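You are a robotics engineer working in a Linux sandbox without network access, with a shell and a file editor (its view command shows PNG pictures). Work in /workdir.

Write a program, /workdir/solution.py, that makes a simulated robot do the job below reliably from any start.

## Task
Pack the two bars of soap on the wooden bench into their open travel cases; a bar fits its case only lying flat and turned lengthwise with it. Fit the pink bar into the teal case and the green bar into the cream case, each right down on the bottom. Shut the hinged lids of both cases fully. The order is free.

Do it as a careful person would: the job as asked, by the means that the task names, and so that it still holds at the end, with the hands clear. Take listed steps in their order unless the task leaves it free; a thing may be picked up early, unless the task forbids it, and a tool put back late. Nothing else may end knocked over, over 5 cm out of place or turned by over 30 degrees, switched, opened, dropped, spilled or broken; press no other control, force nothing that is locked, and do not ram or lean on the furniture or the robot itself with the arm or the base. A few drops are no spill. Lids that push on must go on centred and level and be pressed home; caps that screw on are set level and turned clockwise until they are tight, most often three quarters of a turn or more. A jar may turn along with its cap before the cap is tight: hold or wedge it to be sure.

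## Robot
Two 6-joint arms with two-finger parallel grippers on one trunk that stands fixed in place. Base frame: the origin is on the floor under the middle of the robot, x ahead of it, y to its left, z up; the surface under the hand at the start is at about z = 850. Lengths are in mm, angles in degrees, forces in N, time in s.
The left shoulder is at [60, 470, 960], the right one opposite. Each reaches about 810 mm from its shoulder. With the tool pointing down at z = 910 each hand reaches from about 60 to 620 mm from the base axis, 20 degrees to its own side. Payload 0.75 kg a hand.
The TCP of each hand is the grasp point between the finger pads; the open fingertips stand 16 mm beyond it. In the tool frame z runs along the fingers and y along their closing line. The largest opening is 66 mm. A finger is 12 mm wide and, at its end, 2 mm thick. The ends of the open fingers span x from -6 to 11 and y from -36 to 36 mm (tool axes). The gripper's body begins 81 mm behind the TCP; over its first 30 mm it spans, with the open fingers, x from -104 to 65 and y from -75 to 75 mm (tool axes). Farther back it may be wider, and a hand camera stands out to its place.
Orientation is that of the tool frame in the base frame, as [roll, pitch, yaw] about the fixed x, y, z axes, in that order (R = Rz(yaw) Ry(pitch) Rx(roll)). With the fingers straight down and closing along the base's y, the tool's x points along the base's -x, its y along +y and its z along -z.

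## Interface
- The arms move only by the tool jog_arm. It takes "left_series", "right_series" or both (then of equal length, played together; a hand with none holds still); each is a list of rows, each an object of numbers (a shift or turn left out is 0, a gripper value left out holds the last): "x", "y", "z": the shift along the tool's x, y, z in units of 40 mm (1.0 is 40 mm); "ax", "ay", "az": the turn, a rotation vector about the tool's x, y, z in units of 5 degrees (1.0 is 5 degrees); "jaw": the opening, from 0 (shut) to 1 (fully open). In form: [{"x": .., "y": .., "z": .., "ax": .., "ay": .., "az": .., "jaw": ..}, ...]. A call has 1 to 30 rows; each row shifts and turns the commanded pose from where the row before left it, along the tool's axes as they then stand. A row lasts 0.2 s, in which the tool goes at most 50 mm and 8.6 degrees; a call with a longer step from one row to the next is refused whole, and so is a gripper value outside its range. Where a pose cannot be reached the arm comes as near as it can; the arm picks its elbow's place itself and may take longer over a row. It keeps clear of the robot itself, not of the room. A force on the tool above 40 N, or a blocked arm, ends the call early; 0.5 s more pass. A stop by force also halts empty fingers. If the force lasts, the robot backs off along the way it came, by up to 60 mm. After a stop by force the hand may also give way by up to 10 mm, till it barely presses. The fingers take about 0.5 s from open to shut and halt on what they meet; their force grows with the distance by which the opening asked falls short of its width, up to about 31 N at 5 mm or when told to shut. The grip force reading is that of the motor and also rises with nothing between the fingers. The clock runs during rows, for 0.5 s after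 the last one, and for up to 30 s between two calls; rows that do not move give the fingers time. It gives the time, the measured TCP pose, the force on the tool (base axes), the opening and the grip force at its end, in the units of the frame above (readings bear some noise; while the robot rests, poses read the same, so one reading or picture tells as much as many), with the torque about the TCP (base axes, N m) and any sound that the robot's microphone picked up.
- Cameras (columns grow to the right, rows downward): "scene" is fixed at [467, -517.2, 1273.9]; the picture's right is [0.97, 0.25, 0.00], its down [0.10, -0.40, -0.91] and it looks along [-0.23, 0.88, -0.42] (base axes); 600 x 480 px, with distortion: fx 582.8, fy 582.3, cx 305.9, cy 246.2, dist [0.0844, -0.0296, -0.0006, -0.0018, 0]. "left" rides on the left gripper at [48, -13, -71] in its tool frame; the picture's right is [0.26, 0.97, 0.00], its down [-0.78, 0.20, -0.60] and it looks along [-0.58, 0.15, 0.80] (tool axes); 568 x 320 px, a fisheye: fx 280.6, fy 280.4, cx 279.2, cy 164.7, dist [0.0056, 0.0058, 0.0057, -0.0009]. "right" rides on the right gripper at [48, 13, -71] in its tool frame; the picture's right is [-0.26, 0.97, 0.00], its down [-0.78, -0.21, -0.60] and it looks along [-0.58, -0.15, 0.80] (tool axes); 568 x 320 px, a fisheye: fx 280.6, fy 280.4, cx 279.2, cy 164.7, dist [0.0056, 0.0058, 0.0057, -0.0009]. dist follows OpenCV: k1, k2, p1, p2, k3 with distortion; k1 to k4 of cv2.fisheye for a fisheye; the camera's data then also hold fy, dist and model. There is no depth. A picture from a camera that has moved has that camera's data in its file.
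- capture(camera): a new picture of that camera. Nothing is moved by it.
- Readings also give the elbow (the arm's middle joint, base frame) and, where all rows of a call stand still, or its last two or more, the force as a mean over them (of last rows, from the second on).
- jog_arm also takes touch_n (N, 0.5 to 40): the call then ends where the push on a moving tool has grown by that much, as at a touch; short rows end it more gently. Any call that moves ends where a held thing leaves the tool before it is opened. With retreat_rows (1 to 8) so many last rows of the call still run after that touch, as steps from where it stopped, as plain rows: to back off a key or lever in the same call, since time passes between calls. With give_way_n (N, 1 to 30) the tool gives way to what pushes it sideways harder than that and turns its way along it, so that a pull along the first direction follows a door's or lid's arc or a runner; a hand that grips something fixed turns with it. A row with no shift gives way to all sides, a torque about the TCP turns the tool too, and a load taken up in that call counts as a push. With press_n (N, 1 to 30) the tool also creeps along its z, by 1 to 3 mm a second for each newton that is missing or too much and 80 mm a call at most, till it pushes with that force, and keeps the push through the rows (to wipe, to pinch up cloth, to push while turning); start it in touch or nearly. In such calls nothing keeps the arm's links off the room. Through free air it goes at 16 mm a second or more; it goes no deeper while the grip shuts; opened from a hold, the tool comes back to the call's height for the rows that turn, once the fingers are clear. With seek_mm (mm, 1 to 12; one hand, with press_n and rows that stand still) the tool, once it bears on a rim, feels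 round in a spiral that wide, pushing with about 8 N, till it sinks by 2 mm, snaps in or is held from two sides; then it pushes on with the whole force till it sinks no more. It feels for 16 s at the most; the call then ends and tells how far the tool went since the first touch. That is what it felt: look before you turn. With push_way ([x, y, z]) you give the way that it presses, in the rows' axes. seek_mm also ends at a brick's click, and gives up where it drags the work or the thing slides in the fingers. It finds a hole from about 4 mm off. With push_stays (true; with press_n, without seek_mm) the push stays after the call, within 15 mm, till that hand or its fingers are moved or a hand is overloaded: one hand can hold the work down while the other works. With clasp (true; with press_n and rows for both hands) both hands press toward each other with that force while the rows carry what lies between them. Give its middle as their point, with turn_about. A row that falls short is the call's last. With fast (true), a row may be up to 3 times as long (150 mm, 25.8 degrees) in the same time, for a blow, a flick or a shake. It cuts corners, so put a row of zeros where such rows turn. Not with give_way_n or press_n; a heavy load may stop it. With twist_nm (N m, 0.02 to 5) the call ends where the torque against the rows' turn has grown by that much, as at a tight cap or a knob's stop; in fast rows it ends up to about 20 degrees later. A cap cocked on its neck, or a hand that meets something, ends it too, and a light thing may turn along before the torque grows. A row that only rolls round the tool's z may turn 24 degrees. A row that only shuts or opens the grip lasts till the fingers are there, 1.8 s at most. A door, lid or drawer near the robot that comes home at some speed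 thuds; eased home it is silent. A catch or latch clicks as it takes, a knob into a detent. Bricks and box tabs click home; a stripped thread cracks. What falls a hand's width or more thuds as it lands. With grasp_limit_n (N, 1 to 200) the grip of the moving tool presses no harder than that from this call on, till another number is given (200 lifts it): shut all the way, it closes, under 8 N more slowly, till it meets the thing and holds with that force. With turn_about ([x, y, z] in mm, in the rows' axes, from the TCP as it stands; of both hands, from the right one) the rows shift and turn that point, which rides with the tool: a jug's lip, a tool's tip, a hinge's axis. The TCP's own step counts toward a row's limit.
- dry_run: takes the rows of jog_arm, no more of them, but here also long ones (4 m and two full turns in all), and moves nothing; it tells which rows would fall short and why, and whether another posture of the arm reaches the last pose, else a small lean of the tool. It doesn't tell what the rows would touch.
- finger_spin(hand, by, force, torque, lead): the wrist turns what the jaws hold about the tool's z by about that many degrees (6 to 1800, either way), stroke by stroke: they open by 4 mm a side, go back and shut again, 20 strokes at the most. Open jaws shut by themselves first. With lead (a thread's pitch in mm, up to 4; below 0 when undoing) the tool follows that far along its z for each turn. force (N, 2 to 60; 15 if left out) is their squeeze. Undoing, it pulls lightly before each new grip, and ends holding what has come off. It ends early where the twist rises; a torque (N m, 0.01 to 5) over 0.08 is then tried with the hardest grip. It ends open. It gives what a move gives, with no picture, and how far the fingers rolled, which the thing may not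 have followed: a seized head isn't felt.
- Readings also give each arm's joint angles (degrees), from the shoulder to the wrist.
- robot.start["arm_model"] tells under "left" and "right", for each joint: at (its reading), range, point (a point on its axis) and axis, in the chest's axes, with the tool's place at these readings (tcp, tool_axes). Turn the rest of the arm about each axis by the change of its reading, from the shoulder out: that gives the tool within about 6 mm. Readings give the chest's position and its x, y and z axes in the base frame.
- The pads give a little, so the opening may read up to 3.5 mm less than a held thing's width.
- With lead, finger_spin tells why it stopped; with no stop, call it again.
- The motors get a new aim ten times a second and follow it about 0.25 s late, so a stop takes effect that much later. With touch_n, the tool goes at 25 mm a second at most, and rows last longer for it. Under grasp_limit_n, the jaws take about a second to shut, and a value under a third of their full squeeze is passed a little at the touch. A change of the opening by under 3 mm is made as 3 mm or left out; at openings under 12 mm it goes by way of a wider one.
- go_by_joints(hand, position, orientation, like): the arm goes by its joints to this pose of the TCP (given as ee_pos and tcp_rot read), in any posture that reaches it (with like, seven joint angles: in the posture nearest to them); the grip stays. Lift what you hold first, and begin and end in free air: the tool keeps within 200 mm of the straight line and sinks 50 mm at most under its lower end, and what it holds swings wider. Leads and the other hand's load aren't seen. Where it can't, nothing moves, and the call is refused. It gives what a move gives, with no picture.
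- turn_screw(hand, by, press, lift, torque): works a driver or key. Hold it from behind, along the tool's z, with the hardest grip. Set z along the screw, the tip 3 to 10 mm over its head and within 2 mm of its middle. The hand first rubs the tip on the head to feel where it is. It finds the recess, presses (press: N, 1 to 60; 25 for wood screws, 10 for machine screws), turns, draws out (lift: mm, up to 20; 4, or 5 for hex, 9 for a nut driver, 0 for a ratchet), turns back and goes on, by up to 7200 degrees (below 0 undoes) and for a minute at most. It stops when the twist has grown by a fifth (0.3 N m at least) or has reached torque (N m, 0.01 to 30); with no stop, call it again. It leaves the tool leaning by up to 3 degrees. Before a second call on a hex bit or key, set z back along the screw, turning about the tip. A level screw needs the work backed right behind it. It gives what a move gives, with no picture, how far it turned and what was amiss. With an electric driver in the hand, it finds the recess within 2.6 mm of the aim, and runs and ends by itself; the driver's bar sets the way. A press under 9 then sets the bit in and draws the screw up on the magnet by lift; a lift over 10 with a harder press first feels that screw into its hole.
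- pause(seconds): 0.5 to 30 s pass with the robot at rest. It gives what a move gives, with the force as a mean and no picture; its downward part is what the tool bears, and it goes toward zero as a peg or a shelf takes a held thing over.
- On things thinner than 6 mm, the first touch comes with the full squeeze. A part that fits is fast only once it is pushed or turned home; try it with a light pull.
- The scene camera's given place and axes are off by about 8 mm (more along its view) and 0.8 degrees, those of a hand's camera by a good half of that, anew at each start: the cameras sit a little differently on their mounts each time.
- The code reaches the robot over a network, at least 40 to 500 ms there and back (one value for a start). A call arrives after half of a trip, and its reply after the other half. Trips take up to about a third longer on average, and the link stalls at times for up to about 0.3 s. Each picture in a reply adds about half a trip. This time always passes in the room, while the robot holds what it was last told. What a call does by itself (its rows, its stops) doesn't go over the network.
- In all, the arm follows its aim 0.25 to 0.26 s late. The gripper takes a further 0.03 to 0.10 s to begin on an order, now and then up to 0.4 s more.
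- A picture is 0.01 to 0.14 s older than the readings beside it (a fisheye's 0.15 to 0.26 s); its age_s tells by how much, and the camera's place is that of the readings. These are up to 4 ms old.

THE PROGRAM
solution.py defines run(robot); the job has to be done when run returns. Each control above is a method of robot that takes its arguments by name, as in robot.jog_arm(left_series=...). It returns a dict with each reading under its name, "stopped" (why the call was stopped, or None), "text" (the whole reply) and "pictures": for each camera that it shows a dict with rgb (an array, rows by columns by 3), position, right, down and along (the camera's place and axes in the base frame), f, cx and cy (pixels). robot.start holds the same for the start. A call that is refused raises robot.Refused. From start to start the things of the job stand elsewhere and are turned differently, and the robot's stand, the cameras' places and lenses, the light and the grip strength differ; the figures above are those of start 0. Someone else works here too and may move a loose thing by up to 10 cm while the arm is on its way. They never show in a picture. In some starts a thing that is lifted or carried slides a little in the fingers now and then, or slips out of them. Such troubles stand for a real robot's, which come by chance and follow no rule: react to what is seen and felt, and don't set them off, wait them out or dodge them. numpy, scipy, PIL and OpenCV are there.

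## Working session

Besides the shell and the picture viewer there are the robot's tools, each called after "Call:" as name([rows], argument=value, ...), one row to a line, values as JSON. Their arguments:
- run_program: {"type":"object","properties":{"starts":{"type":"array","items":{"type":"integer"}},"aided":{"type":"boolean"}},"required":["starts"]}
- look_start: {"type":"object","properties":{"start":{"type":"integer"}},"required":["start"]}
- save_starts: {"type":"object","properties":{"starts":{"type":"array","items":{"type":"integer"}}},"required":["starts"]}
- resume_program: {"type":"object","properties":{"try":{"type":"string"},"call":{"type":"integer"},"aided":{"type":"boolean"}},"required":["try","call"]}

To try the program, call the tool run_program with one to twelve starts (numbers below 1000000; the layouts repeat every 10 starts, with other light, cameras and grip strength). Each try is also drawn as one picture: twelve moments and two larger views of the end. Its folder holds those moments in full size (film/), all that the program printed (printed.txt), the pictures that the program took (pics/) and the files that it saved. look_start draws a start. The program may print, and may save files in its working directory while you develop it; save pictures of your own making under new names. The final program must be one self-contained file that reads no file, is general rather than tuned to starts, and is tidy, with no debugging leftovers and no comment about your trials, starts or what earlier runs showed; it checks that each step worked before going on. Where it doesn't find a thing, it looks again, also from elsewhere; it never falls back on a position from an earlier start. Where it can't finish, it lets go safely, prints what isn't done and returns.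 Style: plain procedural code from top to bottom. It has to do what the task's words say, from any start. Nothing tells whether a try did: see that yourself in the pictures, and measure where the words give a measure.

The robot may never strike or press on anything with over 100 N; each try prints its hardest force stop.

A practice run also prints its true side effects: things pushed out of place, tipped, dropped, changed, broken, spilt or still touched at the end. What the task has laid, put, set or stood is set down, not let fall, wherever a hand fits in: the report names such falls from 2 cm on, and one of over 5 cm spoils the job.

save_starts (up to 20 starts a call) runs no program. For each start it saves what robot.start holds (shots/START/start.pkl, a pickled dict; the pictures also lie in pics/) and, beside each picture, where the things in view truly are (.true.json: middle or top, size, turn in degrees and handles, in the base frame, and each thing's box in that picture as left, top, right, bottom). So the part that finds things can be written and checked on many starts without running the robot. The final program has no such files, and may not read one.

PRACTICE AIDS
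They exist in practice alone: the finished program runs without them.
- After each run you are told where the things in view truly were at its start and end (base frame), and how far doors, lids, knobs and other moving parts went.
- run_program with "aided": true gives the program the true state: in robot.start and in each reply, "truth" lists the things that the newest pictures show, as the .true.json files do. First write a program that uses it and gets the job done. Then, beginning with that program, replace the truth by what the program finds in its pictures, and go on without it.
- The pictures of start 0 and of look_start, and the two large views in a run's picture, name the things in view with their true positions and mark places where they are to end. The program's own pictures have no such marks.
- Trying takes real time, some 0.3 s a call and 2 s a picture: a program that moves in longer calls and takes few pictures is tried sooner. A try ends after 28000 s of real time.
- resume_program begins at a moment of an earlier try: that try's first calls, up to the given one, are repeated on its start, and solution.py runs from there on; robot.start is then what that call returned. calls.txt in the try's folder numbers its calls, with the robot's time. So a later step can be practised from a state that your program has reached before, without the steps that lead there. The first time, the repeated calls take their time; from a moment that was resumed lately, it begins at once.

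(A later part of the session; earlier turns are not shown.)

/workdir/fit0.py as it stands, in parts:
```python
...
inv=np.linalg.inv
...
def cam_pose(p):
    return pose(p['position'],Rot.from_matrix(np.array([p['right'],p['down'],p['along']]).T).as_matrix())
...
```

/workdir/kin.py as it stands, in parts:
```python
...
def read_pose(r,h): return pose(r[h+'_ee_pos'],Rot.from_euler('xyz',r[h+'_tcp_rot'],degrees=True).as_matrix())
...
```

View /workdir/pics/m.png

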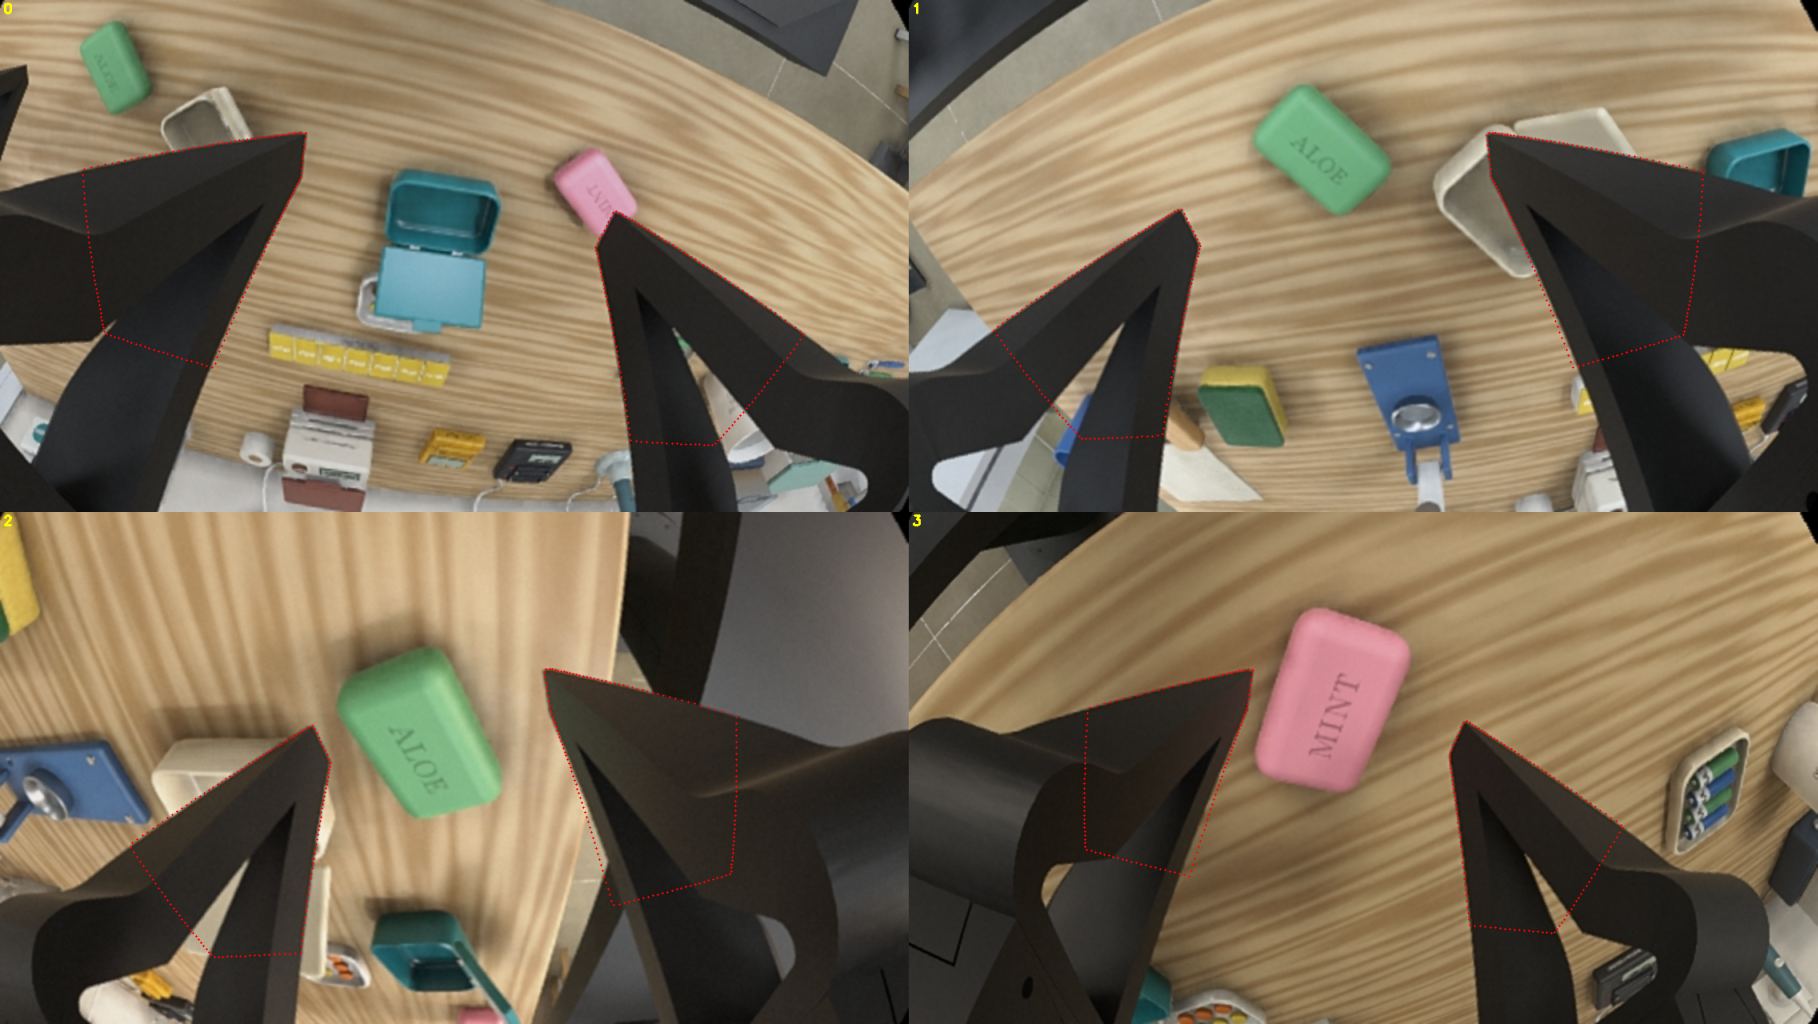

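```bash
cd /workdir; cat > a6.py <<'E'
from fit0 import *
np.set_printoptions(suppress=True,linewidth=200,precision=2)
for s in range(0,20,2):
    d=pickle.load(open(f'shots/{s}/start.pkl','rb'))
    print(s,*[np.r_[M[:3,3],Rot.from_matrix(M[:3,:3]).as_euler('xyz',degrees=True),d['pictures'][h]['f'],d['pictures'][h]['cx'],d['pictures'][h]['cy']] for h in('left','right') for M in [inv(read_pose(d,h))@cam_pose(d['pictures'][h])]])
log=pickle.load(open(f'runs/004_start2/log.pkl','rb'))
for h,T,r,c in log[1:8]+log[36:42]:
    M=inv(read_pose(r,h))@cam_pose(c['pictures'][h]); print(h,M[:3,3],Rot.from_matrix(M[:3,:3]).as_euler('xyz',degrees=True),c['pictures'][h]['age_s'],[k for k in c if k!='pictures'])
E
python3 a6.py
```

```text
0 [ 46.55 -13.09 -70.95 -36.68  -0.    75.19 280.6  279.2  164.7 ] [ 48.07  12.82 -70.33 -36.69  -0.03 104.87 280.6  279.2  164.7 ]
2 [ 46.02 -12.96 -70.84 -36.55  -0.    75.21 280.6  279.2  164.7 ] [ 47.74  12.84 -70.56 -36.57  -0.05 104.87 280.6  279.2  164.7 ]
4 [ 48.99 -13.04 -70.42 -36.62  -0.04  75.2  280.6  279.2  164.7 ] [ 48.29  12.54 -70.42 -36.68   0.02 104.87 280.6  279.2  164.7 ]
6 [ 49.8  -12.25 -70.8  -36.71  -0.05  75.16 280.6  279.2  164.7 ] [ 48.07  12.66 -70.39 -36.69  -0.01 104.79 280.6  279.2  164.7 ]
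8 [ 49.97 -13.15 -70.69 -36.58  -0.01  75.14 280.6  279.2  164.7 ] [ 48.39  12.66 -70.3  -36.52   0.04 104.76 280.6  279.2  164.7 ]
10 [ 47.87 -14.11 -70.94 -36.61   0.04  75.08 280.6  279.2  164.7 ] [ 48.27  12.62 -70.62 -36.66   0.02 104.78 280.6  279.2  164.7 ]
12 [ 46.07 -13.14 -70.82 -36.66  -0.01  75.14 280.6  279.2  164.7 ] [ 47.7   12.48 -70.88 -36.64  -0.01 104.83 280.6  279.2  164.7 ]
14 [ 48.07 -14.71 -70.64 -36.67   0.05  75.11 280.6  279.2  164.7 ] [ 48.09  12.74 -70.43 -36.67   0.03 104.75 280.6  279.2  164.7 ]
16 [ 47.19 -13.58 -70.69 -36.74  -0.01  75.28 280.6  279.2  164.7 ] [ 48.12  12.47 -70.54 -36.76   0.02 104.98 280.6  279.2  164.7 ]
18 [ 47.1  -13.92 -70.85 -36.58   0.03  75.19 280.6  279.2  164.7 ] [ 48.15  12.57 -70.76 -36.57   0.   104.89 280.6  279.2  164.7 ]
right [ 48.09  12.16 -70.58] [-36.58   0.04 104.88] 0.246 ['stopped', 'text', 'taken', 'truth']
right [ 48.42  12.67 -70.52] [-36.62   0.03 104.83] 0.258 ['stopped', 'text', 'taken', 'truth']
right [ 48.23  12.94 -70.49] [-36.6    0.04 104.86] 0.245 ['stopped', 'text', 'taken', 'truth']
right [ 47.81  12.53 -70.61] [-36.59  -0.07 104.81] 0.237 ['stopped', 'text', 'taken', 'truth']
right [ 47.61  12.68 -70.54] [-36.62  -0.08 104.82] 0.239 ['stopped', 'text', 'taken', 'truth']
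right [ 48.11  12.72 -70.28] [-36.62   0.05 104.83] 0.247 ['stopped', 'text', 'taken', 'truth']
right [ 47.94  12.37 -70.48] [-36.6   -0.06 104.83] 0.256 ['stopped', 'text', 'taken', 'truth']
left [ 46.33 -13.4  -71.1 ] [-36.53   0.    75.21] 0.253 ['stopped', 'text', 'taken', 'truth']
left [ 46.33 -12.4  -70.62] [-36.57  -0.01  75.21] 0.241 ['stopped', 'text', 'taken', 'truth']
left [ 48.17 -10.67 -70.91] [-36.62  -0.11  75.21] 0.24 ['stopped', 'text', 'taken', 'truth']
left [ 48.79 -10.89 -70.66] [-36.7   -0.01  75.17] 0.231 ['stopped', 'text', 'taken', 'truth']
left [ 46.26 -13.13 -70.92] [-36.58  -0.04  75.17] 0.23 ['stopped', 'text', 'taken', 'truth']
left [ 47.39 -10.98 -71.37] [-36.62  -0.05  75.15] 0.234 ['stopped', 'text', 'taken', 'truth']
```

Call:
save_starts(starts=[20,21,22,23,24,25,26,27,28,29,30,31,32,33,34,35,36,37,38,39])

```text
shots/20: start.pkl, pics/000_scene.true.json, pics/000_right.true.json, pics/000_left.true.json
shots/21: start.pkl, pics/000_scene.true.json, pics/000_right.true.json, pics/000_left.true.json
shots/22: start.pkl, pics/000_scene.true.json, pics/000_right.true.json, pics/000_left.true.json
shots/23: start.pkl, pics/000_scene.true.json, pics/000_right.true.json, pics/000_left.true.json
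shots/24: start.pkl, pics/000_scene.true.json, pics/000_right.true.json, pics/000_left.true.json
shots/25: start.pkl, pics/000_scene.true.json, pics/000_right.true.json, pics/000_left.true.json
shots/26: start.pkl, pics/000_scene.true.json, pics/000_right.true.json, pics/000_left.true.json
shots/27: start.pkl, pics/000_scene.true.json, pics/000_right.true.json, pics/000_left.true.json
shots/28: start.pkl, pics/000_scene.true.json, pics/000_right.true.json, pics/000_left.true.json
shots/29: start.pkl, pics/000_scene.true.json, pics/000_right.true.json, pics/000_left.true.json
shots/30: start.pkl, pics/000_scene.true.json, pics/000_right.true.json, pics/000_left.true.json
shots/31: start.pkl, pics/000_scene.true.json, pics/000_right.true.json, pics/000_left.true.json
shots/32: start.pkl, pics/000_scene.true.json, pics/000_right.true.json, pics/000_left.true.json
shots/33: start.pkl, pics/000_scene.true.json, pics/000_right.true.json, pics/000_left.true.json
shots/34: start.pkl, pics/000_scene.true.json, pics/000_right.true.json, pics/000_left.true.json
shots/35: start.pkl, pics/000_scene.true.json, pics/000_right.true.json, pics/000_left.true.json
shots/36: start.pkl, pics/000_scene.true.json, pics/000_right.true.json, pics/000_left.true.json
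shots/37: start.pkl, pics/000_scene.true.json, pics/000_right.true.json, pics/000_left.true.json
shots/38: start.pkl, pics/000_scene.true.json, pics/000_right.true.json, pics/000_left.true.json
shots/39: start.pkl, pics/000_scene.true.json, pics/000_right.true.json, pics/000_left.true.json
```

Call:
save_starts(starts=[40,41,42,43,44,45,46,47,48,49,50,51,52,53,54,55,56,57,58,59])

```text
shots/40: start.pkl, pics/000_scene.true.json, pics/000_right.true.json, pics/000_left.true.json
shots/41: start.pkl, pics/000_scene.true.json, pics/000_right.true.json, pics/000_left.true.json
shots/42: start.pkl, pics/000_scene.true.json, pics/000_right.true.json, pics/000_left.true.json
shots/43: start.pkl, pics/000_scene.true.json, pics/000_right.true.json, pics/000_left.true.json
shots/44: start.pkl, pics/000_scene.true.json, pics/000_right.true.json, pics/000_left.true.json
shots/45: start.pkl, pics/000_scene.true.json, pics/000_right.true.json, pics/000_left.true.json
shots/46: start.pkl, pics/000_scene.true.json, pics/000_right.true.json, pics/000_left.true.json
shots/47: start.pkl, pics/000_scene.true.json, pics/000_right.true.json, pics/000_left.true.json
shots/48: start.pkl, pics/000_scene.true.json, pics/000_right.true.json, pics/000_left.true.json
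shots/49: start.pkl, pics/000_scene.true.json, pics/000_right.true.json, pics/000_left.true.json
shots/50: start.pkl, pics/000_scene.true.json, pics/000_right.true.json, pics/000_left.true.json
shots/51: start.pkl, pics/000_scene.true.json, pics/000_right.true.json, pics/000_left.true.json
shots/52: start.pkl, pics/000_scene.true.json, pics/000_right.true.json, pics/000_left.true.json
shots/53: start.pkl, pics/000_scene.true.json, pics/000_right.true.json, pics/000_left.true.json
shots/54: start.pkl, pics/000_scene.true.json, pics/000_right.true.json, pics/000_left.true.json
shots/55: start.pkl, pics/000_scene.true.json, pics/000_right.true.json, pics/000_left.true.json
shots/56: start.pkl, pics/000_scene.true.json, pics/000_right.true.json, pics/000_left.true.json
shots/57: start.pkl, pics/000_scene.true.json, pics/000_right.true.json, pics/000_left.true.json
shots/58: start.pkl, pics/000_scene.true.json, pics/000_right.true.json, pics/000_left.true.json
shots/59: start.pkl, pics/000_scene.true.json, pics/000_right.true.json, pics/000_left.true.json
```

```bash
cd /workdir && ls && cat kin.py && cat fit0.py && cat mont.py
```

```text
a1.py
a2.py
a3.py
a4.py
a5.py
a6.py
fit0.py
fits0.pkl
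kin.py
mont.py
pics
runs
shots
show_truth.py
solution.py
start0
import numpy as np
from scipy.spatial.transform import Rotation as Rot
J=[0,1,3,4,5,6]
def pose(p,R):
    T=np.eye(4); T[:3,:3]=R; T[:3,3]=p; return T
def rot(v): return Rot.from_rotvec(v).as_matrix()
def read_pose(r,h): return pose(r[h+'_ee_pos'],Rot.from_euler('xyz',r[h+'_tcp_rot'],degrees=True).as_matrix())
class Arm:
    def __init__(s,start,h):
        m=start['arm_model'][h]
        s.at=np.radians(np.array(m['at'])[J]); s.rng=np.radians(np.array(m['range'])[J])
        s.pt=np.array(m['point'])[J]+[0,0,960]; a=np.array(m['axis'])[J]; s.ax=a/np.linalg.norm(a,axis=1)[:,None]
        s.T0=pose(np.array(m['tcp'])+[0,0,960],Rot.from_matrix(np.array(m['tool_axes']).T).as_matrix())
    def fk(s,q):
        T=np.eye(4); P=[];A=[]
        for i in range(6):
            P.append(T[:3,:3]@s.pt[i]+T[:3,3]); A.append(T[:3,:3]@s.ax[i])
            R=rot(s.ax[i]*(q[i]-s.at[i])); T=T@pose(s.pt[i]-R@s.pt[i],R)
        T=T@s.T0; P=np.array(P);A=np.array(A)
        return T,np.vstack([np.cross(A,T[:3,3]-P).T,A.T])
    def ik(s,T,q):
        q=np.array(q,float)
        for i in range(50):
            F,Jc=s.fk(q)
            e=np.r_[T[:3,3]-F[:3,3],Rot.from_matrix(T[:3,:3]@F[:3,:3].T).as_rotvec()*200]
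            if np.abs(e).max()<1e-3: break
            Jc[3:]*=200
            d=np.linalg.solve(Jc.T@Jc+np.eye(6)*4,Jc.T@e)
            q+=d*min(1,0.3/np.abs(d).max())
        return q,np.abs(e).max()
import numpy as np,cv2,pickle
from kin import *
from scipy.ndimage import map_coordinates
from scipy.optimize import least_squares
inv=np.linalg.inv
def tf(T,P): return P@T[:3,:3].T+T[:3,3]
def cam_pose(p):
    return pose(p['position'],Rot.from_matrix(np.array([p['right'],p['down'],p['along']]).T).as_matrix())
def project(p,P):
    r=np.hypot(P[...,0],P[...,1])+1e-9; k=p['dist']
    if p['model']=='fisheye':
        t=np.arctan2(r,P[...,2]); t2=t*t
        s=t*(1+t2*(k[0]+t2*(k[1]+t2*(k[2]+t2*k[3]))))/r
        return np.stack([p['f']*s*P[...,0]+p['cx'],p['fy']*s*P[...,1]+p['cy']],-1)
    x=P[...,0]/P[...,2]; y=P[...,1]/P[...,2]; r2=x*x+y*y; s=1+k[0]*r2+k[1]*r2*r2
    return np.stack([p['f']*(x*s+2*k[2]*x*y+k[3]*(r2+2*x*x))+p['cx'],p['fy']*(y*s+k[2]*(r2+2*y*y)+2*k[3]*x*y)+p['cy']],-1)
def rbox(lo,hi,r,n=6):
    a=np.linspace(0,np.pi/2,n); A,B=np.meshgrid(a,a)
    d=np.stack([np.cos(A)*np.cos(B),np.sin(A)*np.cos(B),np.sin(B)],-1).reshape(-1,3)*r
    lo=np.array(lo,float);hi=np.array(hi,float);c=(lo+hi)/2;h=(hi-lo)/2-r
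    return np.vstack([c+(h+d)*[i,j,k] for i in(1,-1) for j in(1,-1) for k in(1,-1)])
def ring(a,b,r,z,n=7):
    out=[]
    for k,(i,j) in enumerate([(1,1),(-1,1),(-1,-1),(1,-1)]):
        t=np.linspace(0,np.pi/2,n)+k*np.pi/2
        out.append(np.c_[i*(a-r)+r*np.cos(t),j*(b-r)+r*np.sin(t),np.full(n,z)])
    return np.vstack(out)
G=dict(bar_r=9.5,bar_a=39,bar_b=25,bar_h=26,a=47,b=32,r=12,h=30,rb=3,lid_a=47,lid0=0,lid1=64,t0=0.5,t1=6.5,lid_r=2,tab_a=12,tab1=74,tt0=1.5,tt1=4,ia=44,ib=29,ir=9)
def bar_parts(G): return [rbox([-G['bar_a'],-G['bar_b'],0],[G['bar_a'],G['bar_b'],G['bar_h']],G['bar_r'])]
def case_parts(G,ang=125.3):
    rb=G['rb']
    body=np.vstack([ring(G['a'],G['b'],G['r'],G['h'])]+[ring(G['a']-rb*(1-np.sin(t)),G['b']-rb*(1-np.sin(t)),G['r']-rb*(1-np.sin(t)),rb*(1-np.cos(t))) for t in (0,.5,1,1.57)])
    H=pose([0,32,31],rot([-np.radians(ang),0,0]))
    lid=tf(H,rbox([-G['lid_a'],-G['lid1'],G['t0']],[G['lid_a'],-G['lid0'],G['t1']],G['lid_r'],4))
    tab=tf(H,rbox([-G['tab_a'],-G['tab1'],G['tt0']],[G['tab_a'],-60,G['tt1']],0.7,3))
    return [body,lid,tab]
def hull(Pc):
    d=Pc.mean(0); d/=np.linalg.norm(d); a=np.cross([0,1,0],d); a/=np.linalg.norm(a); b=np.cross(d,a)
    uv=np.c_[Pc@a,Pc@b]/(Pc@d)[:,None]
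    return cv2.convexHull((uv*1000).astype(np.float32),returnPoints=False)[:,0]
def outline(p,T,V,step=3.0,idx=None):
    "returns i,j,w (sample = V[i]*(1-w)+V[j]*w), px, normal"
    Pc=tf(T,V)
    i=hull(Pc) if idx is None else idx
    j=np.roll(i,-1); px=project(p,Pc)
    L=np.linalg.norm(px[j]-px[i],axis=1); c=np.r_[0,np.cumsum(L)]
    s=np.arange(0.5,c[-1],step); k=np.searchsorted(c,s,'right')-1; w=((s-c[k])/L[k])[:,None]
    i=i[k];j=j[k]
    P=Pc[i]*(1-w)+Pc[j]*w; uv=project(p,P); d=Pc[j]-Pc[i]
    t=project(p,P+0.01*d/np.linalg.norm(d,axis=1)[:,None])-uv; t/=np.linalg.norm(t,axis=1)[:,None]
    n=np.c_[t[:,1],-t[:,0]]
    if ((uv-uv.mean(0))*n).sum()<0: n=-n
    return i,j,w,uv,n
def inside(poly,pts,margin):
    c=poly.astype(np.float32)
    return np.array([cv2.pointPolygonTest(c,(float(x),float(y)),True)>-margin for x,y in pts],bool)
def finger_mask(p,h):
    m=np.zeros((320,568),np.uint8)
    L=np.array([[200,70],[200,110],[115,320],[0,320],[0,110]]);R=np.array([[372,118],[355,150],[372,320],[568,320],[568,225],[500,195]])
    if h=='right': L=L*[-1,1]+[558,10];R=R*[-1,1]+[558,10]
    cv2.fillPoly(m,[L,R],1)
    return m>0
def samples(p,T,parts,G,mask):
    out=[]; polys=[outline(p,T,V) for V in parts]
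    for k,(i,j,w,uv,n) in enumerate(polys):
        ok=np.ones(len(uv),bool)
        for m,o in enumerate(polys):
            if m!=k: ok&=~inside(o[3],uv+n*2,1.5)
        out.append((k,i[ok],j[ok],w[ok],uv[ok],n[ok]))
    return out
def features(rgb,kind):
    im=cv2.GaussianBlur(rgb.astype(np.float32),(0,0),0.6)
    return im
def search(im,uv,n,R,kind):
    s=np.arange(-R-2,R+2.01,0.5)
    X=uv[:,None,:]+n[:,None,:]*s[None,:,None]
    t=np.c_[-n[:,1],n[:,0]]
    prof=0
    for o in (-1,0,1):
        Y=(X+t[:,None,:]*o).astype(np.float32)
        prof=prof+cv2.remap(im,Y[...,0],Y[...,1],cv2.INTER_LINEAR,borderMode=cv2.BORDER_REPLICATE)/3
    l=np.log(prof+8)
    c=(l[...,0]-l[...,1])*{'pink':-1}.get(kind,1)
    if kind=='cream': c=(l[...,0]-l[...,2])*2
    if kind=='pink': c=c+(l[...,1]-l[...,2])
    g=c[:,6:]-c[:,:-6]; sg=s[3:-3]
    k=g.argmax(1); ar=np.arange(len(k))
    strength=g[ar,k]
    # 50% crossing in colour space
    k=np.clip(k+3,5,len(s)-6)
    win=prof[ar[:,None],k[:,None]+np.arange(-5,6)]
    if kind=='cream':
        w=c[ar[:,None],k[:,None]+np.arange(-5,6)]; d=np.maximum(np.diff(w,axis=1),0)**2
    else:
        ax=win[:,-1]-win[:,0]; w=(win*ax[:,None]).sum(-1); d=np.maximum(np.diff(w,axis=1),0)**2
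    off=(d*(np.arange(-5,5)+.5)).sum(1)/(d.sum(1)+1e-9)*0.5
    return s[k]+off,strength
def delta(x,c): 
    R=rot(x[3:6]); return pose(c-R@c+x[:3],R)
def measure(p,h,T,parts,kind,R,im,mask):
    Ps=[];Q=[];N=[];ids=[]
    for k,i,j,w,uv,n in samples(p,T,parts,G,mask):
        ok=(uv[:,0]>3)&(uv[:,0]<564)&(uv[:,1]>3)&(uv[:,1]<316)
        ok[ok]=~mask[uv[ok,1].astype(int),uv[ok,0].astype(int)]
        if ok.sum()<1: continue
        i,j,w,uv,n=i[ok],j[ok],w[ok],uv[ok],n[ok]
        d,st=search(im,uv,n,R,kind)
        ok=st>(0.12 if kind=='cream' else 0.25)
        ids.append(np.c_[np.full(ok.sum(),k),i[ok],j[ok],w[ok]]); Q.append((uv+n*d[:,None])[ok]);N.append(n[ok])
    if not ids: return None
    return np.vstack(ids),np.vstack(Q),np.vstack(N)
def points(parts,ids):
    off=np.r_[0,np.cumsum([len(v) for v in parts])]; V=np.vstack(parts); k=ids[:,0].astype(int); w=ids[:,3:]
    return V[off[k]+ids[:,1].astype(int)]*(1-w)+V[off[k]+ids[:,2].astype(int)]*w
def fit(p,h,T,parts,kind,radii=(25,20,14,8,5,3,3)):
    im=features(p['rgb'],kind); mask=finger_mask(p,h); T0=T.copy()
    for R in radii:
        m=measure(p,h,T,parts,kind,R,im,mask)
        if m is None or len(m[0])<15: return T,None,99
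        ids,Q,N=m; P=tf(T,points(parts,ids)); c=P.mean(0)
        def res(x):
            D=delta(x,c)
            e=((project(p,tf(D,P))-Q)*N).sum(1)
            return np.r_[e,x[3:]*(60 if R>8 else 5),x[2]*(0.3 if R>8 else 0.02)]
        s=least_squares(res,np.zeros(6),loss='cauchy',f_scale=max(0.4,R/6),x_scale=[1,1,1,.01,.01,.01])
        T=delta(s.x,c)@T
    return T,m,np.median(np.abs(s.fun[:-4]))
def draw(p,T,parts,m,scale=2,im=None):
    if im is None: im=cv2.resize(p['rgb'],None,fx=scale,fy=scale,interpolation=cv2.INTER_CUBIC)
    for V in parts:
        uv=outline(p,T,V)[3]
        for x,y in uv: cv2.circle(im,(int((x+.5)*scale),int((y+.5)*scale)),1,(255,0,0),-1)
    return im
def obj_pose(t): return pose([t['centre'][0],t['centre'][1],850],rot([0,0,np.radians(t['yaw'])]))
def truth(things):
    bars=sorted([t for t in things if t['name']=='soap bar'],key=lambda t:t['centre'][1])
    cases=sorted([t for t in things if t['name']=='soap case' and 'centre' in t],key=lambda t:t['centre'][1])
    return dict(green=obj_pose(bars[0]),pink=obj_pose(bars[1]),cream=obj_pose(cases[0]),teal=obj_pose(cases[1]))
import numpy as np,cv2
def montage(ims,path,cols=4,labels=None,scale=1):
    h=max(i.shape[0] for i in ims); w=max(i.shape[1] for i in ims)
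    rows=(len(ims)+cols-1)//cols
    W=np.zeros((rows*h,cols*w,3),np.uint8)
    for k,i in enumerate(ims):
        i=np.ascontiguousarray(i).copy()
        cv2.putText(i,str(labels[k] if labels else k),(4,16),0,0.55,(255,255,0),2)
        W[k//cols*h:k//cols*h+i.shape[0],k%cols*w:k%cols*w+i.shape[1]]=i
    if scale!=1: W=cv2.resize(W,None,fx=scale,fy=scale,interpolation=cv2.INTER_AREA if scale<1 else cv2.INTER_CUBIC)
    cv2.imwrite(path,W[...,::-1])
```

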